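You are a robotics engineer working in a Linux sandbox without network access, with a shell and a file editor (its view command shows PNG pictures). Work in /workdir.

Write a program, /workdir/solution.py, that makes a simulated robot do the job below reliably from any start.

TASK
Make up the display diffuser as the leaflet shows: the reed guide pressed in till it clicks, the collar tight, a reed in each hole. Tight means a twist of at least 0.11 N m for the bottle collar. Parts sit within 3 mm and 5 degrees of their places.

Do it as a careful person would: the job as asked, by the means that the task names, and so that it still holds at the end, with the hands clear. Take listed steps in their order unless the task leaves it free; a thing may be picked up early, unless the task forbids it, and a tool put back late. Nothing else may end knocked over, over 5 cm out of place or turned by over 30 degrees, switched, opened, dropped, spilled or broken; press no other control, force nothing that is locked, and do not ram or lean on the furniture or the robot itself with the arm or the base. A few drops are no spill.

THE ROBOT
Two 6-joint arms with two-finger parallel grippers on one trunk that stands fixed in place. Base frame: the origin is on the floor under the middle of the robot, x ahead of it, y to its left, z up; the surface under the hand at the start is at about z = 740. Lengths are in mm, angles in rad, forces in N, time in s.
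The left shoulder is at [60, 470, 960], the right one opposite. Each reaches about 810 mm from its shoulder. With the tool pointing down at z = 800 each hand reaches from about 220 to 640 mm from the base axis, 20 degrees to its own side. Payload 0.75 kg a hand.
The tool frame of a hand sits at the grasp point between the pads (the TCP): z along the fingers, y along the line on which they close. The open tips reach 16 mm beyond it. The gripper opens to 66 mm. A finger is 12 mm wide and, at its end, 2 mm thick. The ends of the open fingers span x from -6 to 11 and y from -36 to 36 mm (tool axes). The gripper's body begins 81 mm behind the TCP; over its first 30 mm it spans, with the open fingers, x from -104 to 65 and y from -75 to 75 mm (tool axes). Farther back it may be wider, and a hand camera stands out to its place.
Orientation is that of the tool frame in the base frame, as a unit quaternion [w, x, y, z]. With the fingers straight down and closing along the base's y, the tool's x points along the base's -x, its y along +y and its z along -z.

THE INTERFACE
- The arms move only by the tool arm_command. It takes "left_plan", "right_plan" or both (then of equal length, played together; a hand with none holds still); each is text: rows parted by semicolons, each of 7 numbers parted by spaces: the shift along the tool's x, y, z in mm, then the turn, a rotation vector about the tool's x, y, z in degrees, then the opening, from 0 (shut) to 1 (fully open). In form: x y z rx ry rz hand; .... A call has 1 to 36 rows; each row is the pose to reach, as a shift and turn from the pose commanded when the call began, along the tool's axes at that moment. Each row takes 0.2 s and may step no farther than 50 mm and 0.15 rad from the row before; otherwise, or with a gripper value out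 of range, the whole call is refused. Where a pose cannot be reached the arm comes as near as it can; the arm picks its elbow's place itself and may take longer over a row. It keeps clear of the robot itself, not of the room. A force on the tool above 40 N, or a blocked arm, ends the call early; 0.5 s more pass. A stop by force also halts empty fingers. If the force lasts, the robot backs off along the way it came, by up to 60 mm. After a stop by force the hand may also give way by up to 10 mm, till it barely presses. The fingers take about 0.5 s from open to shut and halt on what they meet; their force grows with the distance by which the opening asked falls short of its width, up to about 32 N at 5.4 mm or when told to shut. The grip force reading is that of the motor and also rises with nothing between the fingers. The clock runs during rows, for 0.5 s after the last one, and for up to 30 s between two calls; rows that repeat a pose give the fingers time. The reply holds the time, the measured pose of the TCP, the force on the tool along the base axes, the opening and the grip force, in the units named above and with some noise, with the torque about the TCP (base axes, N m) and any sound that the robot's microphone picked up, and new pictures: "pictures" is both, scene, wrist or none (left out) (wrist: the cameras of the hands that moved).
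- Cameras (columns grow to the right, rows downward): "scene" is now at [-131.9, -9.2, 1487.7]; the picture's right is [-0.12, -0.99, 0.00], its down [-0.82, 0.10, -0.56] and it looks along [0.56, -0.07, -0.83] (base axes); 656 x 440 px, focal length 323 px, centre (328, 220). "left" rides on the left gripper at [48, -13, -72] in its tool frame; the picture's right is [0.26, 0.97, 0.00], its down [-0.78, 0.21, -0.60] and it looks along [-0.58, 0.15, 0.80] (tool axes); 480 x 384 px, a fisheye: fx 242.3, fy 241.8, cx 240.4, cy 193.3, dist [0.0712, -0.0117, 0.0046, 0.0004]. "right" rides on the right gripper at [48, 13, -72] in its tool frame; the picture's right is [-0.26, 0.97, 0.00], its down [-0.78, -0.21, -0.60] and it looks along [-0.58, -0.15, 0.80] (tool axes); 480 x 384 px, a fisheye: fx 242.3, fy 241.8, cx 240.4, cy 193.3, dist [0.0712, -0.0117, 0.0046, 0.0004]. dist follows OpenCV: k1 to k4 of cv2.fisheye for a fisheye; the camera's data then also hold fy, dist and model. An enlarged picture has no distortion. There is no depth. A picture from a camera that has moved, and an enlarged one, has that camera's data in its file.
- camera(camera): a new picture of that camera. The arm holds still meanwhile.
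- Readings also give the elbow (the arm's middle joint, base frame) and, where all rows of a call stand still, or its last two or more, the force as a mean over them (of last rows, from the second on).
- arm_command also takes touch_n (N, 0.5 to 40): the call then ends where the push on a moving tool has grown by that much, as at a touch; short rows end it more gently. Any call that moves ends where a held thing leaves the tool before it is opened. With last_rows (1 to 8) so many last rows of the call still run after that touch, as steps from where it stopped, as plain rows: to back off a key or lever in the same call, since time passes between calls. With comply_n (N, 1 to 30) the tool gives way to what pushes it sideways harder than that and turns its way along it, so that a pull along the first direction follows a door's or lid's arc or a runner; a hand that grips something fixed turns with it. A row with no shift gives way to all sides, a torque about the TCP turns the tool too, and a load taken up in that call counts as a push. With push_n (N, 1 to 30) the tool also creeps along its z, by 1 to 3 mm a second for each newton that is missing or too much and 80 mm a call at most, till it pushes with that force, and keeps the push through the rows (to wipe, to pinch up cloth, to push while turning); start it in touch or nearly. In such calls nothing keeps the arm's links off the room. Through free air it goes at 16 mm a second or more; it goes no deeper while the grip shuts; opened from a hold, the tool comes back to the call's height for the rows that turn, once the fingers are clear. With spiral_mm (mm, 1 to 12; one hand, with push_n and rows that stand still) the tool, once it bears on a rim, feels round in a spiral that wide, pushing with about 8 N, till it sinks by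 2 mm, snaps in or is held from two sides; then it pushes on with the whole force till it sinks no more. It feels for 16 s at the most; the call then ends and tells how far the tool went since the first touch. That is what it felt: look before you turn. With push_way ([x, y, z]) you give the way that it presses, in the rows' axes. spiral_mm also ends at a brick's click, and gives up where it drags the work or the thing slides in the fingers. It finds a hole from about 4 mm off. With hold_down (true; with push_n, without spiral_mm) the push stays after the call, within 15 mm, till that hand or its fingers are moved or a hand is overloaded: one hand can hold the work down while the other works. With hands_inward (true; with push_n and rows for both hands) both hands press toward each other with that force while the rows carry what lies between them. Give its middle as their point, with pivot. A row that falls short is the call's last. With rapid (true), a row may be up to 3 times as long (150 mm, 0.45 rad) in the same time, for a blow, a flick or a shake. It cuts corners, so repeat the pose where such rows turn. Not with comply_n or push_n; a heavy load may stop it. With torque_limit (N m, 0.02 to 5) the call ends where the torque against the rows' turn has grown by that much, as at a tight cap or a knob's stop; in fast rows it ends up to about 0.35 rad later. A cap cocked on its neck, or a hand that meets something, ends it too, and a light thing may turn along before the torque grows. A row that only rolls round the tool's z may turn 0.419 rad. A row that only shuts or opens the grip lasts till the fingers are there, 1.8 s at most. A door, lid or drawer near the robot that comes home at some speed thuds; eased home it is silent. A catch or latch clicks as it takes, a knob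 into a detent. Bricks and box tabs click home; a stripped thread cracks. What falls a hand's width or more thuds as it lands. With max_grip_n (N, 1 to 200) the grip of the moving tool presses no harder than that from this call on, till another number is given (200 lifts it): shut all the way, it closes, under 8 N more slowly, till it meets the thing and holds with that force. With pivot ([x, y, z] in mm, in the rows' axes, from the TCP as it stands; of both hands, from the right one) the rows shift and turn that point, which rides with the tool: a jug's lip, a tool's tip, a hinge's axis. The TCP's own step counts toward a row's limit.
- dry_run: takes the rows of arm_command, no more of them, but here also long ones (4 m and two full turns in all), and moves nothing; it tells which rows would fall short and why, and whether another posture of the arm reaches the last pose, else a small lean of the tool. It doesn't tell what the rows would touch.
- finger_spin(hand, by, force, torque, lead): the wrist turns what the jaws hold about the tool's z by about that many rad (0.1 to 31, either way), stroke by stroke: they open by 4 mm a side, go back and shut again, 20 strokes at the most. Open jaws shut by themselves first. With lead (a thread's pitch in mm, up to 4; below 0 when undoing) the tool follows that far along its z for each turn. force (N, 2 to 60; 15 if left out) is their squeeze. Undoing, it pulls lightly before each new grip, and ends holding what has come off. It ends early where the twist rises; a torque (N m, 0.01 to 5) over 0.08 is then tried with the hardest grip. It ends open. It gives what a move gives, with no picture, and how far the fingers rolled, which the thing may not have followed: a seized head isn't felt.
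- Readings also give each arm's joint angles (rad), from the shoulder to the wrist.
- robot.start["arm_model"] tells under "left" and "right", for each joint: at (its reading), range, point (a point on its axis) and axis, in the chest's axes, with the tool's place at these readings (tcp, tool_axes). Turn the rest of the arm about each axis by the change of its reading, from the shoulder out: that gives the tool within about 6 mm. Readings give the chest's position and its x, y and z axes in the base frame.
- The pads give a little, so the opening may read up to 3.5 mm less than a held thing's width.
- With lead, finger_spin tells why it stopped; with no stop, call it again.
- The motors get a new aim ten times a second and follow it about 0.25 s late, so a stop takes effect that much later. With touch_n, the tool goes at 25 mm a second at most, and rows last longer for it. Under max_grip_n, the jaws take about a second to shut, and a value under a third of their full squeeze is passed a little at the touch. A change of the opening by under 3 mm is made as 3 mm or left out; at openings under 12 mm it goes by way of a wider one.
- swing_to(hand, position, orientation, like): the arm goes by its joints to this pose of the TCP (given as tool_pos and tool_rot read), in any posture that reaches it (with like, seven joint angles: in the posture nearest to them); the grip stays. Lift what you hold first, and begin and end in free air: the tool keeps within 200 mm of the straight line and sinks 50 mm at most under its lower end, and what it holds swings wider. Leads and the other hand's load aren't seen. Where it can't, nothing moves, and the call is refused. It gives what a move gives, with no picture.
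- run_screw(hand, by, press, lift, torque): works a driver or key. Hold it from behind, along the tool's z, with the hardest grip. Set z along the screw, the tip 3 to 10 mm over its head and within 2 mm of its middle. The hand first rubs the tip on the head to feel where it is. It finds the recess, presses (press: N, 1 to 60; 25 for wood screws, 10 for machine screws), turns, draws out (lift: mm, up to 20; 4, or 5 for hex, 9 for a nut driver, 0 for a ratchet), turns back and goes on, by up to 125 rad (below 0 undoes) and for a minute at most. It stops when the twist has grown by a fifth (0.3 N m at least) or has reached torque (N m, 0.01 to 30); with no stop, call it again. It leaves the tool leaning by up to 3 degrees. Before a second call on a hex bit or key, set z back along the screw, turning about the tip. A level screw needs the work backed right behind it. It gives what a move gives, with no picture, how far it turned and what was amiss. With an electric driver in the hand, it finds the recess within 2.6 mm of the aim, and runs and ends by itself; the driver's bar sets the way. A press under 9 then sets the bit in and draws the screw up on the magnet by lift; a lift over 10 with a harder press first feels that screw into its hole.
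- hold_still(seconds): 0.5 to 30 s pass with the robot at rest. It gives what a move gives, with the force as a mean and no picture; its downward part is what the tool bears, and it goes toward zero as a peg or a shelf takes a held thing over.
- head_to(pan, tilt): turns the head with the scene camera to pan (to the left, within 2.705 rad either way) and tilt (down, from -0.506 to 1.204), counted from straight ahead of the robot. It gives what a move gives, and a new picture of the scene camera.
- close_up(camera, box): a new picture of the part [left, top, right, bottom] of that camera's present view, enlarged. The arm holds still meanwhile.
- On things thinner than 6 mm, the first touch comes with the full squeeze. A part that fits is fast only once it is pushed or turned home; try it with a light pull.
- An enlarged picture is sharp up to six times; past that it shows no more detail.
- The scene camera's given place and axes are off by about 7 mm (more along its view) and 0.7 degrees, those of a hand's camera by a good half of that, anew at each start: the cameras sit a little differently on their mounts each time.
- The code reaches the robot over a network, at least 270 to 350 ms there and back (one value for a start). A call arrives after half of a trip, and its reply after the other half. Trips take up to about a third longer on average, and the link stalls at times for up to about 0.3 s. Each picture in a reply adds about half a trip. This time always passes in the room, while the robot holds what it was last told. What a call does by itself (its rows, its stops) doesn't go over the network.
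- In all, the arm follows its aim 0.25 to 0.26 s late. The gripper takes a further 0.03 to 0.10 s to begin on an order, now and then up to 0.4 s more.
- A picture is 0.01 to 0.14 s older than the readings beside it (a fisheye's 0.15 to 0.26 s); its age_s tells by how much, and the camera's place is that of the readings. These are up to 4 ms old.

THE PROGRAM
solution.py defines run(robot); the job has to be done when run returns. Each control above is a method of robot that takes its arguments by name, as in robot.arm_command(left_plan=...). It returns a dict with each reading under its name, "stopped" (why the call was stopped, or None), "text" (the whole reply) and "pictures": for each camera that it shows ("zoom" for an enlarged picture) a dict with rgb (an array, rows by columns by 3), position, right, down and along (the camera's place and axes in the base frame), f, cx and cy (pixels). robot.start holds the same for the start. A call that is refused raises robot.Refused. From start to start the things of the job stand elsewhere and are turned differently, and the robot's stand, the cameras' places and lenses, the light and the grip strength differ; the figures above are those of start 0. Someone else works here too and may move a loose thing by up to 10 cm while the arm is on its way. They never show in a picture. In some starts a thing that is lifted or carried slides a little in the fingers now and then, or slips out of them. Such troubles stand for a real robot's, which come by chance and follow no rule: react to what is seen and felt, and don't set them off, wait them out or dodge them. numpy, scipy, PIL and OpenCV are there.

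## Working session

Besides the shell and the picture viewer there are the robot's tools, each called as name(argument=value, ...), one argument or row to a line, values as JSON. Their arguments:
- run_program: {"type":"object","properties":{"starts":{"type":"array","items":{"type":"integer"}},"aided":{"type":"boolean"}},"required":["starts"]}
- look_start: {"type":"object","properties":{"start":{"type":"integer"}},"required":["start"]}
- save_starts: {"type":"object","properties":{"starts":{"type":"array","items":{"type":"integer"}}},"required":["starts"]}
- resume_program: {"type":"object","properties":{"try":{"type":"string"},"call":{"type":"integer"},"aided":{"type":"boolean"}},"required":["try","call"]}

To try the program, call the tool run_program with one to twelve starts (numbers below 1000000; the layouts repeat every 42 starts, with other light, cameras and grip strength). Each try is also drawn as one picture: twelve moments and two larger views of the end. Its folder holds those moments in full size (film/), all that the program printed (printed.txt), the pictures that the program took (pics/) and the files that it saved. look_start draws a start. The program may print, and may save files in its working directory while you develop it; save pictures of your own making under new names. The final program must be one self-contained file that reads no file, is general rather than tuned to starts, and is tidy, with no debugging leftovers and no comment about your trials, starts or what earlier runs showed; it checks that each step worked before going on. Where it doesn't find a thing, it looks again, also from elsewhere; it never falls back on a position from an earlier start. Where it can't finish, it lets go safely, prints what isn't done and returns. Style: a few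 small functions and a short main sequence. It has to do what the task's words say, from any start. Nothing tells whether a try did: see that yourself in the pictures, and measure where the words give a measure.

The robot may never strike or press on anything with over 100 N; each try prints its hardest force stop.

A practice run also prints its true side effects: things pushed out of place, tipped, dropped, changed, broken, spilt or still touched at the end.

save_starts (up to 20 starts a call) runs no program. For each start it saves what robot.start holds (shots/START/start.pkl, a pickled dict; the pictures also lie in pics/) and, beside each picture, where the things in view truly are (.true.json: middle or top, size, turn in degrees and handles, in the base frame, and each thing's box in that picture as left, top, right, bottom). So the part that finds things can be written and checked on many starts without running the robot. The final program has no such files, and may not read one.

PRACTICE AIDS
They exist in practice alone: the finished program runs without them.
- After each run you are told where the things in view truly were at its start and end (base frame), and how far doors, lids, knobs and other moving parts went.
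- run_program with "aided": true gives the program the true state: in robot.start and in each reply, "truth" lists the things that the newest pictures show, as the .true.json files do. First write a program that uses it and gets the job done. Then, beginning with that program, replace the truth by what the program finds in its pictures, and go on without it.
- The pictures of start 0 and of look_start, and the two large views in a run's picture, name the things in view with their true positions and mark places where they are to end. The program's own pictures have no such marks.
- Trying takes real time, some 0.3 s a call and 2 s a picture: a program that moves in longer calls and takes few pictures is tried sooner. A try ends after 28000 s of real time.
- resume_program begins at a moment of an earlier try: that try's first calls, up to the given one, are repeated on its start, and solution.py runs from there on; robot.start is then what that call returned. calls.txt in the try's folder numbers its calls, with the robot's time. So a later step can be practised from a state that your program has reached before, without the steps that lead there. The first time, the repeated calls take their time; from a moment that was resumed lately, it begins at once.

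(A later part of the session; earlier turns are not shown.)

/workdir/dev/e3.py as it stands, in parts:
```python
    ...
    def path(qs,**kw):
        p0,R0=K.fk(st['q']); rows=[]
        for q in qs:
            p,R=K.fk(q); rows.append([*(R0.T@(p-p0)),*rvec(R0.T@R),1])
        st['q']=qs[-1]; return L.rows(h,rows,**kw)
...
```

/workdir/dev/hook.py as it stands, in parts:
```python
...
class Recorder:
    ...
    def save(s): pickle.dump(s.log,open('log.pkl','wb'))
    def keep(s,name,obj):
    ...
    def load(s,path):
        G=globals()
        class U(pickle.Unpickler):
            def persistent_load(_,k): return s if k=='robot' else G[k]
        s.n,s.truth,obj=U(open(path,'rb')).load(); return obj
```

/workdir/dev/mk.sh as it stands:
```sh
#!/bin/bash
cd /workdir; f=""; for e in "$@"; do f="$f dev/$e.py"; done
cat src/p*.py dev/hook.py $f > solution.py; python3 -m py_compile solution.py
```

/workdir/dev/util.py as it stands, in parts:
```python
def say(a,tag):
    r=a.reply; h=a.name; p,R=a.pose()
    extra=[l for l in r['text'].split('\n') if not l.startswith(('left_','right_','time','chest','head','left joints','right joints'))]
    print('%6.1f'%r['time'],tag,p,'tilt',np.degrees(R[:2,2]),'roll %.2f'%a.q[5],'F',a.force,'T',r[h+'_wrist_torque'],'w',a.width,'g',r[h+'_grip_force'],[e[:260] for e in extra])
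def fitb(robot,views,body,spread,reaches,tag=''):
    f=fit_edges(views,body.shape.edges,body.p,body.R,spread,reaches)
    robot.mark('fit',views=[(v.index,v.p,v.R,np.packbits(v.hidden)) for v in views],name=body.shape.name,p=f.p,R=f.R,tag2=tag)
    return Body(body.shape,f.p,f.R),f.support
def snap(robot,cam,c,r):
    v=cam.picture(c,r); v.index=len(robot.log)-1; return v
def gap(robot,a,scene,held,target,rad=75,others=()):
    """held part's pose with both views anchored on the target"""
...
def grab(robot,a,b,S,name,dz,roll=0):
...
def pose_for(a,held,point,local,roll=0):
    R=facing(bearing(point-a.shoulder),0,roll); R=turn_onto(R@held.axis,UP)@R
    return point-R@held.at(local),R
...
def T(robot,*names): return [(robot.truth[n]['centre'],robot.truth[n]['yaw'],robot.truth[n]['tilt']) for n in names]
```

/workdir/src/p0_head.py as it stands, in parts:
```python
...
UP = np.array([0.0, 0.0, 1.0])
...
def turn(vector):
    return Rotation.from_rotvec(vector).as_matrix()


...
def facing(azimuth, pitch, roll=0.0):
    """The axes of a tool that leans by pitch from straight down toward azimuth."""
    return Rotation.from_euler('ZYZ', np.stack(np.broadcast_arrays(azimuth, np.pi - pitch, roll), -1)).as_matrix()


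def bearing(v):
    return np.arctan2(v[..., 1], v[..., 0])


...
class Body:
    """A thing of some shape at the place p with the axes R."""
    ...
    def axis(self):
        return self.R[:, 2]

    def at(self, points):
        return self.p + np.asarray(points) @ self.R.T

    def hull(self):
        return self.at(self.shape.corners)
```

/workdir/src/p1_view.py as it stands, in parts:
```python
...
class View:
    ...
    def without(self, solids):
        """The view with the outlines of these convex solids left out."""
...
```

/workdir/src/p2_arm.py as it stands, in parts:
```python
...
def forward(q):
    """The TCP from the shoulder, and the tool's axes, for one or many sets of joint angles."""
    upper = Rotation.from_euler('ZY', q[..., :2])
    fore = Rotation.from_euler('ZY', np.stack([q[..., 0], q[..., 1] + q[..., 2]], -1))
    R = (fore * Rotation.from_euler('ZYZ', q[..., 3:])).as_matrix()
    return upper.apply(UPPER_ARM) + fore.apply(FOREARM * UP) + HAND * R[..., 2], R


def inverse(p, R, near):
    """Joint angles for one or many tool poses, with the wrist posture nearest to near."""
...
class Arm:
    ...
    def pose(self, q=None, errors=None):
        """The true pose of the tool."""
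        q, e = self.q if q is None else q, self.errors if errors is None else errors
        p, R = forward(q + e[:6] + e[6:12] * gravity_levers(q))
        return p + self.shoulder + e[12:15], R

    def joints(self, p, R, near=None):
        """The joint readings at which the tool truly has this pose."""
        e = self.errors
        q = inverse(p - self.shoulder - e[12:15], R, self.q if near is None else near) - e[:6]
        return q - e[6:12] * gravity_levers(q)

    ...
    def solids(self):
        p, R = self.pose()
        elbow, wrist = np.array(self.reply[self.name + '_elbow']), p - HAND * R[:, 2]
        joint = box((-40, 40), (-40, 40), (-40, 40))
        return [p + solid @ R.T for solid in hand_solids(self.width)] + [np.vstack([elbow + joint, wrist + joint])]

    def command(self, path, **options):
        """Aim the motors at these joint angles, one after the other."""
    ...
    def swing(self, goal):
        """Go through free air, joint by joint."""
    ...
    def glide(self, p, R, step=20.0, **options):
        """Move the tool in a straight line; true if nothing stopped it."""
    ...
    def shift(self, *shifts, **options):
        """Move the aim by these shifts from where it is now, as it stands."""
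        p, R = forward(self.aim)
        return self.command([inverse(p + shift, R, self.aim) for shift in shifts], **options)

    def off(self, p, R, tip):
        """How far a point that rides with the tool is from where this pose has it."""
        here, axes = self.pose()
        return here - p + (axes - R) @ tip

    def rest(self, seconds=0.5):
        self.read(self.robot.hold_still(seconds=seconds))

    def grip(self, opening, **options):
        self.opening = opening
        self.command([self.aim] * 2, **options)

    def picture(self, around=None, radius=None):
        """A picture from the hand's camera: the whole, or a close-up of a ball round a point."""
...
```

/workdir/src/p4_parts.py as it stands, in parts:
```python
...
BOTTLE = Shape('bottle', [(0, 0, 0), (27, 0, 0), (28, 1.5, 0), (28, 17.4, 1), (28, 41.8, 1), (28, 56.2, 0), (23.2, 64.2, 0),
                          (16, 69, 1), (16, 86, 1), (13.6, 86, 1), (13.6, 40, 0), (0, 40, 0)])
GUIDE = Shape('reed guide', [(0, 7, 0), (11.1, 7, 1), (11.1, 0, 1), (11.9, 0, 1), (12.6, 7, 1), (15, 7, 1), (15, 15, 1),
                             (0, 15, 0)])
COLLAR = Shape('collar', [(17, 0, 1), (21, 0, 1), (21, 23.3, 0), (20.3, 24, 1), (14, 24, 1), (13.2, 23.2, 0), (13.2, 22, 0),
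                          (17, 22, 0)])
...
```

```bash
cd /workdir; head -c 3000 runs/016_start0/printed.txt
```

```text
  gap: anchors [ 0.76 -0.04 -1.57] [-0.24  0.26 -0.07] part [ 1.9  -1.53 78.79] [0.25 0.22] 0.93
 [[-0.6 -1.3 -0.6 -0.9 -0.3 -0.5  0.1  0.5  1.3  1.6]
 [-1.  -1.  -1.  -1.  -0.9 -1.  -1.1 -1.  -0.9 -0.8]
 [12.2 10.1  9.6  6.4  6.2  3.4  2.9  1.6  1.4  0.3]
 [ 2.   0.9  0.9  0.4  1.8 -0.5  1.1  0.   2.   1.3]]
  gap: anchors [ 0.51 -0.36 -0.81] [ 0.29  0.01 -0.1 ] part [ 0.32 -1.75 53.69] [-0.65 -0.31] 0.93
 [[ 3.6  3.   0.9  0.3  0.3  0.1 -0.   0.1  0.1  0.5 -0.1 -0.5 -0.1  0.6  0.3]
 [ 2.2  0.1 -0.2 -0.2 -0.2 -0.2 -0.3 -0.5 -0.5 -0.4 -0.6 -0.5 -0.4 -0.6 -0.4]
 [17.9 15.8 11.   9.   8.6  7.2  5.9  5.2  4.6  4.3  2.7  1.7  1.6  1.3 -0.2]
 [ 0.9  0.3  0.1 -0.2 -1.4  0.5  0.5  0.2  0.6 -0.2 -0.1 -0.5  1.2  0.4  0.5]]
  gap: anchors [ 0.3  -0.36 -0.81] [-0.33 -0.02 -0.03] part [-0.29 -0.34 53.09] [-0.88  1.12] 0.91
 [[ 0.2  0.5  0.9  0.7 -0.5 -0.5  0.  -0.2  0.4  0.1  0.2  0.2  0.3  1.1  1.3  1.5]
 [-0.2 -0.2 -0.4 -0.4 -0.3 -0.2 -0.3 -0.3 -0.1 -0.1 -0.1 -0.1  0.1  0.3  0.2  0.4]
 [ 9.5  9.   8.7  7.7  6.   5.8  5.1  4.8  4.7  3.4  2.   1.8  1.6  1.2  1.2  1.2]
 [ 0.2  1.4  1.4  1.9  1.3  1.2  1.6  1.5  1.8  1.3  2.5  2.4  4.9  8.8  9.2  9.4]]
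[([389.0, 72.0, 843.0], -63.0, 2), ([389.0, 72.0, 798.0], -102.0, 0)]
  gap: anchors [ 1.12 -1.18 -0.5 ] [ 1.   -0.63 -0.09] part [ 0.24  0.02 44.87] [-1.37  1.79] 0.89
[([389.0, 72.0, 843.0], -63.0, 2), ([389.0, 72.0, 798.0], -102.0, 0)]
KEPT guideset at call 381 t 486.7
 505.1 spiral [391.62  69.74 858.35] tilt [ 1.32 -1.69] roll -0.03 F [-5.2  5.8 11.2] T [0.05, 0.08, -0.01] w 28.8 g 31.5 ['the left tool went since the first touch: [0.9, -0.6, 0.0]']
time: 505.1
left_tool_pos: [396.8, 71.2, 856.4]
left_tool_rot: [0.018, 0.425, 0.905, 0.022]
left_contact_force: [-5.2, 5.8, 11.2]
left_mean force: [-0.72, 0.35, 9.41]
left_wrist_torque: [0.05, 0.08, -0.01]
left_gripper_width: 28.8
left_grip_force: 31.5
left_joint angles: [0.892, 0.686, 0.0, 1.22, -0.059, 1.223, 0.031]
left_elbow: [208.1, 286.0, 1154.9]
right_tool_pos: [311.4, -465.7, 1053.0]
right_tool_rot: [0.022, -0.006, 0.999, 0.024]
right_contact_force: [-0.9, 0.8, -0.5]
right_mean force: [0.04, 0.04, -0.11]
right_wrist_torque: [0.02, 0.0, -0.02]
right_gripper_width: 66.0
right_grip_force:
  gap: anchors [ 1.61 -1.95  0.05] [ 0.43 -0.29 -1.25] part [ 1.78 -1.2  46.33] [-0.72  1.43] 0.60
[([390.0, 71.0, 843.0], -62.0, 2), ([390.0, 71.0, 798.0], -102.0, 0)]
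```

```bash
cd /workdir; sed -n '322,326p;378,386p' runs/016_start0/calls.txt; cat >> dev/util.py <<'EOF'
def creep(a,p,R,tip,step=1.5,lag=2.5,gain=0.5,tag=''):
    h=a.off(p,R,tip)[2]; out=[]; ok=True
    for k in range(40):
        e=a.off(p,R,tip); 
        if e[2]<0.5: break
        if k>4 and e[2]>min(o[2]+step*i-step*(len(out)-1) for i,o in enumerate(out) if i>=len(out)-4)+lag: ok=False; break
        a.shift(np.r_[-gain*e[:2],-step]); out.append(np.r_[a.off(p,R,tip),a.force[2]])
    if out: t=np.array(out); t[:,:3]=t[:,:3]@turn(a.q[0]*UP); print(tag,np.round(t.T,1))
    return ok
GIVE=1/np.array([43,265,227,78,37,10.4])
def bear(a,p,R,tip,newtons,gain=0.6):
    P,A=forward(a.q+np.vstack([np.zeros(6),1e-4*np.eye(6)])); z=(P+A@tip)[:,2]; lever=(z[1:]-z[0])/1e-4/1000
    aim=a.aim-newtons*lever*GIVE; p1,R1=forward(aim); e=a.off(p,R,tip); d=a.droop.copy()
    a.command([inverse(p1-gain*np.r_[e[:2],0],R1,aim)]); a.droop=d
EOF
cat > dev/e12.py <<'EOF'
def run(robot):
    robot=Recorder(robot)
    try:
        arms,scene,plinth,bottle,held=robot.load('/workdir/runs/016_start0/state_guideset.pkl'); a=arms['left']; tip=held.at(-7.5*UP)
        p,R=pose_for(a,held,plinth.p+86*UP,-7.5*UP); a.rest(); print(a.off(p,R,tip))
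        for k in range(16):
            bear(a,p,R,tip,2.0); say(a,'%s'%a.off(p,R,tip))
            if k%4==3: scene.picture(bottle.p,60); print(T(robot,'reed guide','diffuser bottle','teak plinth'))
            if a.force[2]>31 or 'click' in a.reply['text']: break
        scene.picture(bottle.p,60); print(T(robot,'reed guide','diffuser bottle','teak plinth'))
        robot.keep('pressed',(arms,scene,plinth,bottle,held))
    finally: robot.save()
EOF
dev/mk.sh e5 util e12
```

```text
322 423.0 s hold_still
323 425.3 s arm_command
324 426.6 s arm_command
325 428.1 s hold_still
326 428.5 s close_up
378 485.4 s arm_command
379 486.7 s hold_still
380 487.2 s close_up
381 487.8 s close_up
382 505.1 s arm_command
383 506.6 s hold_still
384 507.0 s close_up
385 507.6 s close_up
```

resume_program(
  try="016_start0",
  call=381,
  aided=true,
)

```text
start 0: the program ran to its end; ended at 509 s after 20 calls; force stops 0; side effects: df bottle is still touched; df guide is still touched; picture: runs/017_start0/film.png
truly, at the start (base frame, mm): diffuser bottle middle [420.0, 200.0, 792.0], turned -90.0 degrees; diffuser reed middle [336.0, -140.0, 762.0], turned -180.0 degrees; diffuser reed middle [358.0, -140.0, 762.0], turned -180.0 degrees; diffuser reed middle [380.0, -140.0, 762.0], turned -180.0 degrees; diffuser reed middle [402.0, -140.0, 762.0], turned -180.0 degrees; diffuser reed middle [424.0, -140.0, 762.0], turned -180.0 degrees; reed guide middle [355.0, 200.0, 756.0], turned -56.0 degrees; bottle collar middle [411.0, 271.0, 761.0], turned 16.0 degrees; diffuser parts board middle [380.0, 50.0, 751.0], turned -90.0 degrees; teak plinth middle [390.0, 70.0, 761.0], turned -90.0 degrees
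truly, at the end (base frame, mm): diffuser bottle middle [389.0, 73.0, 798.0], turned -102.0 degrees; diffuser reed middle [336.0, -140.0, 762.0], turned -180.0 degrees; diffuser reed middle [358.0, -140.0, 762.0], turned -180.0 degrees; diffuser reed middle [380.0, -140.0, 762.0], turned -180.0 degrees; diffuser reed middle [402.0, -140.0, 762.0], turned -180.0 degrees; diffuser reed middle [424.0, -140.0, 762.0], turned -180.0 degrees; reed guide middle [389.0, 73.0, 841.0], turned -63.0 degrees; bottle collar middle [411.0, 271.0, 761.0], turned 16.0 degrees; teak plinth middle [389.0, 73.0, 761.0], turned -90.0 degrees; diffuser parts board middle [380.0, 50.0, 751.0], turned -90.0 degrees; diffuser leaflet middle [733.0, 41.0, 873.0], turned -95.0 degrees
 [390.44  70.61 858.18] tilt [ 1.64 -1.93] roll -0.02 F [ 3.1 -4.3 10.2] T [0.05, 0.15, 0.01] w 28.8 g 32.2 []
 491.5 [ 0.09 -0.48 -6.5 ] [390.34  70.81 858.18] tilt [ 1.63 -1.93] roll -0.02 F [ 1.7 -2.8 12.1] T [0.0, 0.08, 0.04] w 28.8 g 32.2 []
 492.6 [-0.32 -0.25 -6.6 ] [389.96  71.06 858.08] tilt [ 1.54 -1.99] roll -0.02 F [ 2.9 -1.3 12.7] T [0.01, -0.03, 0.03] w 28.8 g 32.0 []
 493.7 [-0.41 -0.19 -6.8 ] [389.89  71.14 857.88] tilt [ 1.53 -2.03] roll -0.02 F [ 2.5 -4.4 13.8] T [0.07, 0.13, 0.09] w 28.8 g 31.8 []
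[([389.0, 73.0, 842.0], -63.0, 3), ([389.0, 72.0, 798.0], -102.0, 0), ([389.0, 73.0, 761.0], -90.0, 0)]
 495.4 [-0.42  0.43 -6.69] [389.89  71.75 857.98] tilt [ 1.5  -2.01] roll -0.02 F [ 1.1  0.7 15.8] T [-0.11, -0.04, 0.07] w 28.8 g 31.8 []
 496.6 [-0.42  0.43 -6.69] [389.89  71.75 857.98] tilt [ 1.5  -2.01] roll -0.02 F [ 1.5 -2.9 17.3] T [0.06, 0.11, 0.09] w 28.8 g 31.8 []
 497.7 [-0.85  0.96 -6.82] [389.53  72.15 857.84] tilt [ 1.29 -1.67] roll -0.02 F [-0.8  1.1 17.8] T [0.07, -0.06, 0.04] w 28.8 g 31.8 ['heard: snap']
 498.9 [-0.74  0.95 -6.91] [389.65  72.15 857.76] tilt [ 1.29 -1.69] roll -0.02 F [ 1.  -2.4 22.3] T [0.36, 0.13, 0.09] w 28.8 g 32.4 []
[([389.0, 74.0, 842.0], -63.0, 1), ([389.0, 73.0, 798.0], -102.0, 0), ([389.0, 73.0, 761.0], -90.0, 0)]
 500.8 [-0.74  0.98 -6.93] [389.61  72.15 857.73] tilt [ 1.38 -1.61] roll -0.02 F [-1.8  1.  21. ] T [0.15, -0.09, 0.0] w 28.8 g 31.6 []
 501.9 [-0.65  0.92 -7.04] [389.73  72.05 857.62] tilt [ 1.3  -1.53] roll -0.02 F [-2.3  1.6 23.8] T [0.34, -0.03, 0.07] w 28.8 g 31.9 []
 503.1 [-0.11  0.83 -7.24] [390.37  71.85 857.4 ] tilt [ 1.05 -1.22] roll -0.02 F [-3.7  4.6 25.6] T [0.13, -0.11, 0.14] w 28.8 g 31.4 []
 504.2 [-0.01  0.83 -7.24] [390.46  71.85 857.41] tilt [ 1.06 -1.23] roll -0.02 F [-3.4  2.9 27.8] T [0.3, 0.04, 0.09] w 28.8 g 32.1 []
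[([389.0, 73.0, 841.0], -63.0, 0), ([389.0, 73.0, 798.0], -102.0, 0), ([389.0, 73.0, 761.0], -90.0, 0)]
 505.9 [ 0.1   0.73 -7.23] [390.56  71.76 857.42] tilt [ 1.08 -1.25] roll -0.02 F [-3.9  4.7 30.4] T [0.24, -0.08, -0.02] w 28.8 g 32.4 []
 507.0 [ 0.26  0.67 -7.27] [390.75  71.66 857.36] tilt [ 1.01 -1.16] roll -0.02 F [-4.5  5.6 30.2] T [0.13, -0.13, -0.06] w 28.8 g 31.8 []
 508.1 [ 0.38  0.52 -7.26] [390.88  71.53 857.38] tilt [ 1.01 -1.18] roll -0.02 F [-1.9  2.9 34.4] T [0.38, 0.11, -0.05] w 28.8 g 32.4 []
[([389.0, 73.0, 841.0], -63.0, 0), ([389.0, 73.0, 798.0], -102.0, 0), ([389.0, 73.0, 761.0], -90.0, 0)]
KEPT pressed at call 401 t 508.1
```

```bash
cd /workdir; cat > dev/e12.py <<'EOF'
def run(robot):
    robot=Recorder(robot)
    try:
        arms,scene,plinth,bottle,held=robot.load('/workdir/runs/017_start0/state_pressed.pkl'); a=arms['left']; b=scene.board
        p,R=a.pose(); q=a.q.copy(); a.command([(a.aim+q+a.droop)/2,q+a.droop]); say(a,'eased'); a.grip(45); a.glide(p+40*UP,R); a.rest()
        g,s=fitb(robot,[snap(robot,a,plinth.p+86*UP,30).without(a.solids())],Body(GUIDE,plinth.p+86.5*UP),[2,2,1,.01,.01,.01],(8,5,3,2,2),'seated'); print(g.p,T(robot,'reed guide'))
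        a.grip(66); a.glide(np.r_[p[:2],950],R)
        robot.keep('guide',(arms,scene,plinth,bottle))
        held=grab(robot,a,b,COLLAR,'bottle collar',11+2); bottle=Body(BOTTLE,plinth.p+43*UP)
        p,R=pose_for(a,held,bottle.p+75*UP,-12*UP,-0.6); a.glide(p+20*UP,R); a.glide(p,R)
        robot.keep('collarheld',(arms,scene,plinth,bottle,held))
        for k in range(2):
            held,plinth=gap(robot,a,scene,held,plinth,90,[bottle.hull()]); tip=held.at(-12*UP); print(held.p,held.axis)
            p,R=pose_for(a,held,plinth.p+94*UP,-12*UP,-0.6); a.glide(p+22*UP,R); a.glide(p+16*UP,R,step=3); creep(a,p+3*UP,R,tip,lag=9)
        held,plinth=gap(robot,a,scene,held,plinth,90,[bottle.hull()]); tip=held.at(-12*UP); p,R=pose_for(a,held,plinth.p+94*UP,-12*UP,-0.6)
        creep(a,p-22*UP,R,tip,step=1); scene.picture(bottle.p+30*UP,50); print(T(robot,'bottle collar','diffuser bottle'))
        robot.keep('collarset',(arms,scene,plinth,bottle,held))
        for k in range(12):
            a.command([a.aim+[0,0,0,0,0,.125],a.aim+[0,0,0,0,0,.25]]); say(a,'turn'); scene.picture(bottle.p+30*UP,70); print('    ',T(robot,'bottle collar','diffuser bottle','teak plinth'))
    finally: robot.save()
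EOF
dev/mk.sh e5 util e12
```

```text
(no output)
```

resume_program(
  try="017_start0",
  call=401,
  aided=true,
)

```text
start 0: the program ran to its end; ended at 632 s after 107 calls; force stops 0; side effects: df collar is still touched; picture: runs/018_start0/film.png
truly, at the start (base frame, mm): diffuser bottle middle [420.0, 200.0, 792.0], turned -90.0 degrees; diffuser reed middle [336.0, -140.0, 762.0], turned -180.0 degrees; diffuser reed middle [358.0, -140.0, 762.0], turned -180.0 degrees; diffuser reed middle [380.0, -140.0, 762.0], turned -180.0 degrees; diffuser reed middle [402.0, -140.0, 762.0], turned -180.0 degrees; diffuser reed middle [424.0, -140.0, 762.0], turned -180.0 degrees; reed guide middle [355.0, 200.0, 756.0], turned -56.0 degrees; bottle collar middle [411.0, 271.0, 761.0], turned 16.0 degrees; diffuser parts board middle [380.0, 50.0, 751.0], turned -90.0 degrees; teak plinth middle [390.0, 70.0, 761.0], turned -90.0 degrees
truly, at the end (base frame, mm): diffuser bottle middle [392.0, 72.0, 800.0], turned -102.0 degrees; diffuser reed middle [336.0, -140.0, 762.0], turned 180.0 degrees; diffuser reed middle [358.0, -140.0, 762.0], turned 180.0 degrees; diffuser reed middle [380.0, -140.0, 762.0], turned 180.0 degrees; diffuser reed middle [402.0, -140.0, 762.0], turned 180.0 degrees; diffuser reed middle [424.0, -140.0, 762.0], turned 180.0 degrees; reed guide middle [395.0, 71.0, 843.0], turned -63.0 degrees; bottle collar middle [396.0, 71.0, 850.0], turned -142.0 degrees; teak plinth middle [389.0, 73.0, 761.0], turned -90.0 degrees; diffuser parts board middle [380.0, 50.0, 751.0], turned -90.0 degrees; diffuser leaflet middle [733.0, 41.0, 873.0], turned -95.0 degrees
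9 866.84] tilt [0.2  0.69] roll -0.13 F [-3.   2.7 -0.8] T [-0.06, 0.03, 0.03] w 39.5 g 31.3 []
     [([390.0, 74.0, 852.0], 1.0, 1), ([389.0, 73.0, 798.0], -102.0, 1), ([389.0, 73.0, 761.0], -90.0, 0)]
 614.5 turn [391.41  71.81 866.75] tilt [0.23 0.68] roll 0.12 F [-1.7  2.2 -0.2] T [-0.08, -0.03, 0.04] w 39.5 g 32.0 []
     [([390.0, 74.0, 852.0], -13.0, 0), ([389.0, 73.0, 798.0], -102.0, 1), ([389.0, 73.0, 761.0], -90.0, 0)]
 616.4 turn [391.21  71.41 866.66] tilt [0.19 0.61] roll 0.37 F [-2.9  2.1 -0.6] T [-0.02, 0.01, 0.06] w 39.5 g 32.1 []
     [([391.0, 75.0, 852.0], -27.0, 0), ([390.0, 74.0, 799.0], -102.0, 2), ([389.0, 73.0, 761.0], -90.0, 0)]
 618.3 turn [391.3   71.43 866.64] tilt [0.25 0.66] roll 0.62 F [-1.3  2.5 -0.8] T [-0.06, -0.01, 0.08] w 39.5 g 31.9 []
     [([392.0, 75.0, 852.0], -42.0, 0), ([390.0, 74.0, 799.0], -102.0, 2), ([389.0, 73.0, 761.0], -90.0, 0)]
 620.2 turn [391.61  70.74 866.48] tilt [0.32 0.45] roll 0.87 F [-1.6  0.6  0.1] T [-0.05, -0.02, 0.06] w 39.5 g 32.3 []
     [([394.0, 74.0, 852.0], -56.0, 0), ([391.0, 73.0, 799.0], -101.0, 3), ([389.0, 73.0, 761.0], -90.0, 0)]
 622.0 turn [391.41  71.23 866.25] tilt [0.29 0.62] roll 1.11 F [-0.7  1.1  0.2] T [-0.06, 0.02, 0.05] w 39.5 g 32.3 []
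     [([394.0, 74.0, 851.0], -70.0, 0), ([391.0, 73.0, 799.0], -101.0, 3), ([389.0, 73.0, 761.0], -90.0, 0)]
 623.9 turn [390.67  71.84 866.04] tilt [0.11 0.84] roll 1.37 F [-3.8  4.3 -0.8] T [-0.09, 0.01, 0.05] w 39.5 g 31.8 []
     [([395.0, 74.0, 851.0], -85.0, 1), ([392.0, 73.0, 799.0], -101.0, 4), ([389.0, 73.0, 761.0], -90.0, 0)]
 625.9 turn [391.1   71.44 865.96] tilt [0.2  0.71] roll 1.62 F [-0.7  0.9  0.2] T [-0.07, -0.01, 0.06] w 39.5 g 31.3 []
     [([396.0, 73.0, 851.0], -99.0, 0), ([392.0, 73.0, 800.0], -101.0, 4), ([389.0, 73.0, 761.0], -90.0, 0)]
 627.8 turn [391.    71.52 865.86] tilt [0.18 0.73] roll 1.87 F [-2.7  2.3  0.2] T [-0.04, -0.03, 0.02] w 39.5 g 31.6 []
     [([396.0, 72.0, 851.0], -113.0, 0), ([392.0, 73.0, 800.0], -102.0, 5), ([389.0, 73.0, 761.0], -90.0, 0)]
 629.7 turn [391.23  71.3  865.73] tilt [0.24 0.67] roll 2.12 F [-2.1  2.3  0.5] T [-0.05, 0.0, 0.08] w 39.5 g 32.1 []
     [([396.0, 71.0, 851.0], -128.0, 0), ([393.0, 72.0, 800.0], -102.0, 5), ([389.0, 73.0, 761.0], -90.0, 0)]
 631.7 turn [390.79  71.89 865.59] tilt [0.17 0.89] roll 2.37 F [-1.7  1.6  0.3] T [-0.01, 0.02, 0.04] w 39.5 g 32.0 []
     [([396.0, 71.0, 850.0], -142.0, 5), ([392.0, 72.0, 800.0], -102.0, 4), ([389.0, 73.0, 761.0], -90.0, 0)]
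```

```bash
cd /workdir; head -n 32 runs/018_start0/printed.txt | cut -c1-220
```

```text
 510.0 eased [390.69  71.25 857.09] tilt [ 1.05 -1.24] roll -0.02 F [ 2.8 -2.9  5. ] T [0.23, 0.06, 0.02] w 28.8 g 32.1 []
[389.29  73.12 842.94] [([389.0, 73.0, 842.0], -63.0, 0)]
KEPT guide at call 408 t 518.0
 545.9 at [413.59 270.68 776.46] tilt [-0.23  0.14] roll -0.02 F [-3.2  1.3  0.6] T [-0.06, -0.03, 0.0] w 65.8 g 0.1 []
 549.4 shut [414.62 271.03 776.52] tilt [-0.05  0.28] roll -0.02 F [-1.4  0.3 -0.4] T [0.03, 0.05, 0.06] w 39.5 g 31.4 []
 553.9 lifted [412.42 270.53 910.83] tilt [ 0.03 -0.12] roll -0.02 F [-0.1  0.1 -3.1] T [0.02, -0.08, 0.03] w 39.5 g 31.8 []
KEPT collarheld at call 436 t 558.1
  gap: anchors [-0.27 -0.65 -0.77] [ 0.22 -0.18 -0.27] part [  1.43  -0.27 131.66] [0.99 0.45] 0.59
[ 3.3  -0.15 13.1 ] [-0.02  0.01 -1.  ]
 [[ 0.9 -0.1  0.7 -0.3 -0.1 -0.1 -0.  -0.5 -0.6 -0.1  0.7  1.4  0.9  1.   0.1]
 [-0.2 -0.2 -0.2 -0.6 -0.5 -0.1 -0.  -0.1 -0.1 -0.   0.2  1.1  1.   1.   1.1]
 [13.4 10.9 10.7  9.1  8.7  6.8  6.7  4.9  4.7  4.6  4.3  3.6  1.6  1.2 -1.3]
 [ 0.2  0.1  0.2  0.4  0.4  0.3  0.2  0.8  0.1  0.7  1.3  1.   0.9  2.5  1.3]]
  gap: anchors [-0.25 -0.39 -0.81] [-0.09  0.03 -0.22] part [  1.07   0.77 107.03] [-1.72  0.7 ] 0.65
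[ 2.69 -0.24 13.45] [-0.    0.01 -1.  ]
 [[ 1.8  1.2 -0.1 -1.1 -1.4 -1.4 -1.8]
 [ 0.8  1.3  1.4  1.5  1.4  1.1  1.3]
 [11.7  9.4  6.8  5.   4.3  2.1 -1. ]
 [ 1.1  1.1  1.   1.   1.5  0.5 -0.9]]
  gap: anchors [-0.31 -0.47 -0.43] [-0.28  0.14 -0.01] part [ -0.29   2.02 108.39] [ 0.53 -1.04] 0.69
 [[-1.6 -0.1 -0.1  0.8  1.9  2.4  1.1  0.2 -1.  -1.  -1.  -0.4]
 [ 1.1  0.4  0.1 -0.1 -0.2 -0.4 -0.4 -0.4 -0.2 -0.3 -0.3 -0.3]
 [23.1 23.  22.2 21.2 21.4 21.1 17.9 16.6 14.3 14.3 14.3 14.2]
 [-0.4  0.1  0.6  0.4  1.5  0.5  1.4  0.2  0.6  0.6  0.8  0.9]]
[([389.0, 72.0, 852.0], 29.0, 1), ([389.0, 73.0, 798.0], -102.0, 0)]
KEPT collarset at call 484 t 608.8
 610.6 turn [391.83  72.4  866.92] tilt [0.24 0.72] roll -0.38 F [-1.7  2.7  0. ] T [-0.07, 0.03, 0.07] w 39.5 g 32.1 []
     [([389.0, 73.0, 852.0], 16.0, 1), ([389.0, 73.0, 798.0], -102.0, 0), ([389.0, 73.0, 761.0], -90.0, 0)]
 612.5 turn [391.55  72.19 866.84] tilt [0.2  0.69] roll -0.13 F [-3.   2.7 -0.8] T [-0.06, 0.03, 0.03] w 39.5 g 31.3 []
     [([390.0, 74.0, 852.0], 1.0, 1), ([389.0, 73.0, 798.0], -102.0, 1), ([389.0, 73.0, 761.0], -90.0, 0)]
 614.5 turn [391.41  71.81 866.75] tilt [0.23 0.68] roll 0.12 F [-1.7  2.2 -0.2] T [-0.08, -0.03, 0.04] w 39.5 g 32.0 []
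     [([390.0, 74.0, 852.0], -13.0, 0), ([389.0, 73.0, 798.0], -102.0, 1), ([389.0, 73.0, 761.0], -90.0, 0)]
```

```bash
cd /workdir; cat > dev/e12.py <<'EOF'
def run(robot):
    robot=Recorder(robot)
    try:
        arms,scene,plinth,bottle,held=robot.load('/workdir/runs/018_start0/state_collarset.pkl'); a=arms['left']; b=scene.board
        def show(tag): say(a,tag); scene.picture(bottle.p+30*UP,70); print('    ',T(robot,'bottle collar','diffuser bottle','teak plinth'))
        def load(n):
            p,R=a.pose()
            for k in range(2): bear(a,p,R,np.zeros(3),n/2)
        def stroke(by,centre,pitch=3.0,**kw):
            p,R=forward(a.aim); c=p+R@centre; path=[a.aim]; d=a.droop.copy()
            for s in np.linspace(0,by,int(by/0.14)+2)[1:]:
                Q=turn(s*R[:,2]); path.append(inverse(c+Q@(p-c)-s/6.283*pitch*UP,Q@R,path[-1]))
            a.command(path[1:],**kw); a.droop=d
        load(5); stroke(2.5,held.p,torque_limit=.15); show('first')
        for k in range(7):
            p,R=a.pose(); a.command([a.q+a.droop]); a.grip(52); 
            R=facing(bearing(bottle.p-a.shoulder),0,-2.4); a.glide(p+25*UP,a.pose()[1]); a.glide(p+25*UP,R); a.rest()
            c,s=fitb(robot,[snap(robot,a,p-13*UP,40).without(a.solids())],Body(COLLAR,np.r_[plinth.p[:2],p[2]-14]),[2,2,2,.02,.02,.02],(12,8,5,3,2,2),'collar'); print('collar',c.p,np.degrees(c.axis[:2]),s)
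            creep(a,c.p+13*UP,R,np.zeros(3),step=3,lag=9); a.grip(0); show('gripped'); load(10); say(a,'loaded'); robot.keep('stroke%d'%k,(arms,scene,plinth,bottle))
            stroke(4.8,np.zeros(3),torque_limit=.15); show('stroke')
            if a.reply['stopped']: break
    finally: robot.save()
EOF
dev/mk.sh e5 util e12
```

```text
(no output)
```

resume_program(
  try="018_start0",
  call=484,
  aided=true,
)

```text
start 0: the program crashed; ended at 648 s after 28 calls; force stops 0; side effects: df collar is still touched; picture: runs/019_start0/film.png
truly, at the start (base frame, mm): diffuser bottle middle [420.0, 200.0, 792.0], turned -90.0 degrees; diffuser reed middle [336.0, -140.0, 762.0], turned -180.0 degrees; diffuser reed middle [358.0, -140.0, 762.0], turned -180.0 degrees; diffuser reed middle [380.0, -140.0, 762.0], turned -180.0 degrees; diffuser reed middle [402.0, -140.0, 762.0], turned -180.0 degrees; diffuser reed middle [424.0, -140.0, 762.0], turned -180.0 degrees; reed guide middle [355.0, 200.0, 756.0], turned -56.0 degrees; bottle collar middle [411.0, 271.0, 761.0], turned 16.0 degrees; diffuser parts board middle [380.0, 50.0, 751.0], turned -90.0 degrees; teak plinth middle [390.0, 70.0, 761.0], turned -90.0 degrees
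truly, at the end (base frame, mm): diffuser bottle middle [390.0, 71.0, 798.0], turned -107.0 degrees; diffuser reed middle [336.0, -140.0, 762.0], turned 180.0 degrees; diffuser reed middle [358.0, -140.0, 762.0], turned 180.0 degrees; diffuser reed middle [380.0, -140.0, 762.0], turned 180.0 degrees; diffuser reed middle [402.0, -140.0, 762.0], turned 180.0 degrees; diffuser reed middle [424.0, -140.0, 762.0], turned 180.0 degrees; reed guide middle [392.0, 71.0, 842.0], turned -69.0 degrees; bottle collar middle [392.0, 71.0, 847.0], turned -113.0 degrees; teak plinth middle [389.0, 72.0, 761.0], turned -90.0 degrees; diffuser parts board middle [380.0, 50.0, 751.0], turned -90.0 degrees; diffuser leaflet middle [733.0, 41.0, 873.0], turned -95.0 degrees
 618.8 first [385.49  71.15 861.07] tilt [-0.02  0.98] roll 1.86 F [ 2.7 -3.9  7.9] T [0.02, 0.08, 0.12] w 39.5 g 32.2 []
     [([390.0, 72.0, 846.0], -113.0, 1), ([390.0, 72.0, 798.0], -107.0, 1), ([389.0, 73.0, 761.0], -90.0, 0)]
collar [389.07  73.03 846.74] [-0.28 -0.06] 0.844559585492228
 [[-1.5 -3.1 -3.4 -3.6 -2.9 -2.6 -2.  -0.8  0.1  1.2  2.1]
 [-4.4 -4.2 -3.9 -1.4  0.5  0.8  1.6  3.2  3.3  3.4  3.1]
 [20.9 18.2 16.  14.4 14.5 14.6 13.   9.4  6.1  3.5 -0.2]
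 [-1.2 -0.6 -0.7 -0.6 -0.2 -0.6  0.1  0.1  0.8  0.2 -0.4]]
 643.3 gripped [392.81  72.77 859.86] tilt [1.05 0.58] roll 3.06 F [-3.5  5.4  0.2] T [-0.09, -0.09, -0.02] w 40.2 g 32.2 []
     [([392.0, 74.0, 847.0], -113.0, 2), ([390.0, 73.0, 799.0], -108.0, 2), ([389.0, 73.0, 761.0], -90.0, 0)]
 646.1 loaded [393.46  69.58 859.17] tilt [ 1.1  -0.53] roll 3.06 F [ 1.2 -1.2 12.6] T [0.18, -0.09, 0.02] w 40.0 g 32.2 []
KEPT stroke0 at call 509 t 646.1
 647.2 stroke [393.34  69.52 859.08] tilt [ 1.11 -0.54] roll 3.06 F [ 1.3 -0.2 12.1] T [0.17, -0.09, 0.04] w 40.0 g 32.0 ['left hand out of reach, approached as far as the arm can: row 1 (row 1: joint 6 at its end (1 is at the shoulder); short by 2.0 mm and 0.14 rad)']
     [([392.0, 71.0, 847.0], -113.0, 2), ([390.0, 71.0, 799.0], -107.0, 2), ([389.0, 72.0, 761.0], -90.0, 0)]
Traceback (most recent call last):
  File "solution.py", line 750, in run
    p,R=a.pose(); a.command([a.q+a.droop]); a.grip(52);
                  ~~~~~~~~~^^^^^^^^^^^^^^^
  File "solution.py", line 363, in command
    self.read(self.robot.arm_command(**{self.name + '_plan': plan}, **options))
              ~~~~~~~~~~~~~~~~~~~~~~^^^^^^^^^^^^^^^^^^^^^^^^^^^^^^^^^^^^^^^^^^
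  File "solution.py", line 631, in f
    r=getattr(s.r,name)(**kw); s.n+=1; s.log.append((name,kw,dict(r))); s.note(r); return r
Refused: row 1 steps farther than a row can; nothing moved
```

```bash
cd /workdir; grep -v '^ \[' runs/019_start0/printed.txt | cut -c1-260 | head -30
```

```text
 618.8 first [385.49  71.15 861.07] tilt [-0.02  0.98] roll 1.86 F [ 2.7 -3.9  7.9] T [0.02, 0.08, 0.12] w 39.5 g 32.2 []
     [([390.0, 72.0, 846.0], -113.0, 1), ([390.0, 72.0, 798.0], -107.0, 1), ([389.0, 73.0, 761.0], -90.0, 0)]
collar [389.07  73.03 846.74] [-0.28 -0.06] 0.844559585492228
 643.3 gripped [392.81  72.77 859.86] tilt [1.05 0.58] roll 3.06 F [-3.5  5.4  0.2] T [-0.09, -0.09, -0.02] w 40.2 g 32.2 []
     [([392.0, 74.0, 847.0], -113.0, 2), ([390.0, 73.0, 799.0], -108.0, 2), ([389.0, 73.0, 761.0], -90.0, 0)]
 646.1 loaded [393.46  69.58 859.17] tilt [ 1.1  -0.53] roll 3.06 F [ 1.2 -1.2 12.6] T [0.18, -0.09, 0.02] w 40.0 g 32.2 []
KEPT stroke0 at call 509 t 646.1
 647.2 stroke [393.34  69.52 859.08] tilt [ 1.11 -0.54] roll 3.06 F [ 1.3 -0.2 12.1] T [0.17, -0.09, 0.04] w 40.0 g 32.0 ['left hand out of reach, approached as far as the arm can: row 1 (row 1: joint 6 at its end (1 is at the shoulder); short by 2.0 mm and 0.
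     [([392.0, 71.0, 847.0], -113.0, 2), ([390.0, 71.0, 799.0], -107.0, 2), ([389.0, 72.0, 761.0], -90.0, 0)]
Traceback (most recent call last):
  File "solution.py", line 750, in run
    p,R=a.pose(); a.command([a.q+a.droop]); a.grip(52);
                  ~~~~~~~~~^^^^^^^^^^^^^^^
  File "solution.py", line 363, in command
    self.read(self.robot.arm_command(**{self.name + '_plan': plan}, **options))
              ~~~~~~~~~~~~~~~~~~~~~~^^^^^^^^^^^^^^^^^^^^^^^^^^^^^^^^^^^^^^^^^^
  File "solution.py", line 631, in f
    r=getattr(s.r,name)(**kw); s.n+=1; s.log.append((name,kw,dict(r))); s.note(r); return r
Refused: row 1 steps farther than a row can; nothing moved
```

```bash
cd /workdir; cat > dev/e12.py <<'EOF'
def wristfix(a,e,tip):
    P,A=forward(a.q+np.vstack([np.zeros(6),1e-4*np.eye(6)[3:]])); X=(P+A@tip)[:,:2]; J=(X[1:]-X[0]).T/1e-4
    return np.r_[0,0,0,-J.T@np.linalg.solve(J@J.T+30**2*np.eye(2),e[:2])]
def creep2(a,p,R,tip,step,gain,roll):
    out=[]; dq=a.joints(p,R)-a.joints(p+step*UP,R)
    for k in range(20):
        e=a.off(p,R,tip)
        if e[2]<0.5: break
        aim=a.aim+dq+gain*wristfix(a,e,tip)
        a.command([aim+[0,0,0,0,0,roll],aim] if roll else [aim]); out.append(a.off(p,R,tip))
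    return np.array(out)@turn(a.q[0]*UP)
def run(robot):
    robot=Recorder(robot); rng=np.random.default_rng(2); np.set_printoptions(precision=1)
    try:
        arms,scene=robot.load('/workdir/runs/012_start0/state_cal.pkl'); b=scene.board; a=arms['left']
        for p,pitch,roll,tip in (([390,70,850],0,0,[0,0,20]),([470,10,860],.25,0,[0,0,20]),([390,0,990],1.57,0,[150,0,10])):
            p=np.array(p,float); R=facing(bearing(p-a.shoulder),pitch,roll); tip=np.array(tip,float)
            a.swing(a.joints(p+60*UP,R,np.zeros(6))); print(p,a.q)
            for gain,rl in ((0,0),(.4,0),(.4,.03)):
              E=[]
              for k in range(4):
                a.glide(p+34*UP+rng.normal(0,3,3),R); a.glide(p+20*UP,R,step=4); t=creep2(a,p,R,tip,1.5,gain,rl); E.append(t[-6:,:2])
                if k==0: print(t.T)
              E=np.array(E); print('gain',gain,'roll',rl,'rms',np.sqrt((E**2).mean((0,1))).round(2).tolist(),'within',E.std(1).mean(0).round(2).tolist())
            a.glide(p+60*UP,R)
    finally: robot.save()
EOF
dev/mk.sh e5 util e12
```

```text
(no output)
```

resume_program(
  try="012_start0",
  call=58,
)

```text
start 0: the program ran to its end; ended at 912 s after 677 calls; force stops 0; side effects: none; picture: runs/020_start0/film.png
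truly, at the start (base frame, mm): diffuser bottle middle [420.0, 200.0, 792.0], turned -90.0 degrees; diffuser reed middle [336.0, -140.0, 762.0], turned -180.0 degrees; diffuser reed middle [358.0, -140.0, 762.0], turned -180.0 degrees; diffuser reed middle [380.0, -140.0, 762.0], turned -180.0 degrees; diffuser reed middle [402.0, -140.0, 762.0], turned -180.0 degrees; diffuser reed middle [424.0, -140.0, 762.0], turned -180.0 degrees; reed guide middle [355.0, 200.0, 756.0], turned -56.0 degrees; bottle collar middle [411.0, 271.0, 761.0], turned 16.0 degrees; diffuser parts board middle [380.0, 50.0, 751.0], turned -90.0 degrees; teak plinth middle [390.0, 70.0, 761.0], turned -90.0 degrees
truly, at the end (base frame, mm): diffuser bottle middle [420.0, 200.0, 792.0], turned -90.0 degrees; diffuser reed middle [336.0, -140.0, 762.0], turned -180.0 degrees; diffuser reed middle [358.0, -140.0, 762.0], turned -180.0 degrees; diffuser reed middle [380.0, -140.0, 762.0], turned -180.0 degrees; diffuser reed middle [402.0, -140.0, 762.0], turned -180.0 degrees; diffuser reed middle [424.0, -140.0, 762.0], turned -180.0 degrees; reed guide middle [355.0, 200.0, 756.0], turned -56.0 degrees; bottle collar middle [411.0, 271.0, 761.0], turned 16.0 degrees; teak plinth middle [390.0, 70.0, 761.0], turned -90.0 degrees; diffuser parts board middle [380.0, 50.0, 751.0], turned -90.0 degrees; diffuser leaflet middle [733.0, 41.0, 873.0], turned -95.0 degrees
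.09]
[[ 0.6  1.1  0.9  1.1  1.2  1.1  1.2 -0.3 -0.4  0.1  0.1 -2.2 -0.9  1.   1.7  1.1  0.5  0. ]
 [-1.4 -0.1  1.   1.   0.2  0.3  0.2  0.2  0.3  0.3  0.5 -0.4 -0.2 -0.4 -0.2  0.   0.2  0.3]
 [19.9 20.  19.8 19.7 18.5 18.3 17.2 14.7 13.8 12.4 11.5  6.6  5.8  5.5  5.1  3.6  1.5 -0.3]]
gain 0.4 roll 0 rms [0.78, 0.41] within [0.52, 0.23]
[[-0.1 -0.7  0.5  0.  -0.9 -0.5 -1.1  1.  -0.5  0.9 -0.2 -0.1  1.7  0.3  0.3 -0.6]
 [ 0.6 -1.  -0.3 -0.2 -0.3 -0.2  0.1  0.1 -0.7 -0.  -0.2  0.6 -0.2  0.5 -0.1  0. ]
 [21.1 19.2 17.8 16.1 14.6 13.1 11.  10.8  9.4  8.3  6.   4.5  3.7  1.9  1.  -1.3]]
gain 0.4 roll 0.03 rms [0.8, 0.42] within [0.77, 0.39]
[470.  10. 860.] [-0.9  0.9  0.6  0.1  1.4 -0. ]
[[-1.9 -1.6 -0.9 -1.2 -0.8 -0.5  0.5  1.6  1.8  2.   1.4  1.3  1.7]
 [ 1.3  1.2  1.3  1.1  1.1  1.2  1.3  1.4  1.2  1.2  1.3  1.3  1.1]
 [14.2 11.8 12.2 11.4 11.1  9.3  7.7  7.3  6.3  5.5  3.1  1.3  0. ]]
gain 0 roll 0 rms [3.56, 1.41] within [0.37, 0.11]
[[ 1.8  1.6  2.6  0.8  1.   1.3 -0.6 -0.8 -1.3  1.8  0.7  1.  -0.   0.3  0.3  0.3  0.2  0.4 -0.1  0.1]
 [ 0.1 -0.2 -0.1 -0.  -0.1 -0.2 -0.3 -0.3 -0.4 -0.3 -0.4 -0.4  0.6  0.7 -0.4 -0.6 -0.7 -0.4 -0.5  0.4]
 [25.5 24.3 22.6 21.5 21.4 21.2 15.8 15.3 12.3 12.5  8.9  8.6  6.9  6.7  5.9  5.7  4.8  3.6  0.6 -0.3]]
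gain 0.4 roll 0 rms [0.38, 0.5] within [0.33, 0.35]
[[-0.7 -0.6 -1.4  0.1  0.8  0.4  1.1  1.2  0.6 -1.2  0.6  0.6 -0.6  0.9  0.1 -0.7  1.6  0.5  0.9]
 [-0.   0.3 -0.2  0.5  0.6  0.6 -0.2  0.3 -0.2  0.3  0.4  0.4 -0.4 -0.1  0.2  0.1  0.4  0.   0.3]
 [11.6 10.  10.  11.5 11.8 12.  11.   9.   8.9  6.3  4.7  3.8  3.4  3.1  2.6  2.5  2.7  0.6  0.1]]
gain 0.4 roll 0.03 rms [0.85, 0.33] within [0.79, 0.27]
[390.   0. 990.] [-1.   0.3  1.9  0.1 -0.6 -0. ]
[[ 2.3  2.   2.   1.4  1.3  1.2  1.4  1.7  1.9  1.5  2.   1.9  2.3  2.1  2.3]
 [-1.  -0.7 -0.6 -0.6 -0.4 -0.6 -0.6 -0.4 -0.5 -0.5 -0.5 -0.7 -0.1  0.1 -0.1]
 [21.2 18.4 17.3 15.7 14.8 13.6 12.6 10.6  9.3  6.8  6.4  4.6  4.   1.   0.3]]
gain 0 roll 0 rms [3.17, 1.13] within [0.28, 0.19]
[[ 0.9  0.8  0.3  1.3  0.8  0.4  0.5  0.5  1.   0.2 -0.1 -0.5]
 [-1.8 -1.8 -1.6 -0.1  1.1  1.3  1.6 -0.7 -0.9 -0.   0.5  0.7]
 [20.  18.3 16.9 15.5 12.7 10.8  9.5  8.4  7.3  4.6  3.1  0.2]]
gain 0.4 roll 0 rms [0.42, 1.06] within [0.29, 0.81]
[[ 1.   0.7  0.2  0.3  0.4 -0.4  0.2  0.1  0.8 -0.1  0.3  0.3 -0.3]
 [-0.2 -1.5  0.9  0.   0.5 -0.5 -0.6 -1.1  1.8  1.2  0.2 -1.2 -0.9]
 [19.6 17.9 15.5 14.  11.9 10.3  8.4  8.   6.6  3.2  2.7  2.1 -0.7]]
gain 0.4 roll 0.03 rms [0.41, 0.86] within [0.33, 0.79]
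```

```bash
cd /workdir; head -n 20 runs/020_start0/printed.txt
```

```text
[390.  70. 850.] [-0.9  0.6  1.1  0.1  1.4 -0. ]
[[ 0.6  0.9  0.9  1.3  0.9  1.4  1.5  1.4  1.1  1.5  1.1  1.8  0.9]
 [ 1.2  1.2  1.2  1.1  1.1  1.   1.1  1.   0.6  0.7  0.6  0.6  0.7]
 [17.9 16.9 15.3 13.6 11.1  9.7  8.9  7.6  5.6  4.2  2.   1.6 -0.5]]
gain 0 roll 0 rms [4.53, 0.98] within [0.24, 0.09]
[[ 0.6  1.1  0.9  1.1  1.2  1.1  1.2 -0.3 -0.4  0.1  0.1 -2.2 -0.9  1.   1.7  1.1  0.5  0. ]
 [-1.4 -0.1  1.   1.   0.2  0.3  0.2  0.2  0.3  0.3  0.5 -0.4 -0.2 -0.4 -0.2  0.   0.2  0.3]
 [19.9 20.  19.8 19.7 18.5 18.3 17.2 14.7 13.8 12.4 11.5  6.6  5.8  5.5  5.1  3.6  1.5 -0.3]]
gain 0.4 roll 0 rms [0.78, 0.41] within [0.52, 0.23]
[[-0.1 -0.7  0.5  0.  -0.9 -0.5 -1.1  1.  -0.5  0.9 -0.2 -0.1  1.7  0.3  0.3 -0.6]
 [ 0.6 -1.  -0.3 -0.2 -0.3 -0.2  0.1  0.1 -0.7 -0.  -0.2  0.6 -0.2  0.5 -0.1  0. ]
 [21.1 19.2 17.8 16.1 14.6 13.1 11.  10.8  9.4  8.3  6.   4.5  3.7  1.9  1.  -1.3]]
gain 0.4 roll 0.03 rms [0.8, 0.42] within [0.77, 0.39]
[470.  10. 860.] [-0.9  0.9  0.6  0.1  1.4 -0. ]
[[-1.9 -1.6 -0.9 -1.2 -0.8 -0.5  0.5  1.6  1.8  2.   1.4  1.3  1.7]
 [ 1.3  1.2  1.3  1.1  1.1  1.2  1.3  1.4  1.2  1.2  1.3  1.3  1.1]
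 [14.2 11.8 12.2 11.4 11.1  9.3  7.7  7.3  6.3  5.5  3.1  1.3  0. ]]
gain 0 roll 0 rms [3.56, 1.41] within [0.37, 0.11]
[[ 1.8  1.6  2.6  0.8  1.   1.3 -0.6 -0.8 -1.3  1.8  0.7  1.  -0.   0.3  0.3  0.3  0.2  0.4 -0.1  0.1]
 [ 0.1 -0.2 -0.1 -0.  -0.1 -0.2 -0.3 -0.3 -0.4 -0.3 -0.4 -0.4  0.6  0.7 -0.4 -0.6 -0.7 -0.4 -0.5  0.4]
```

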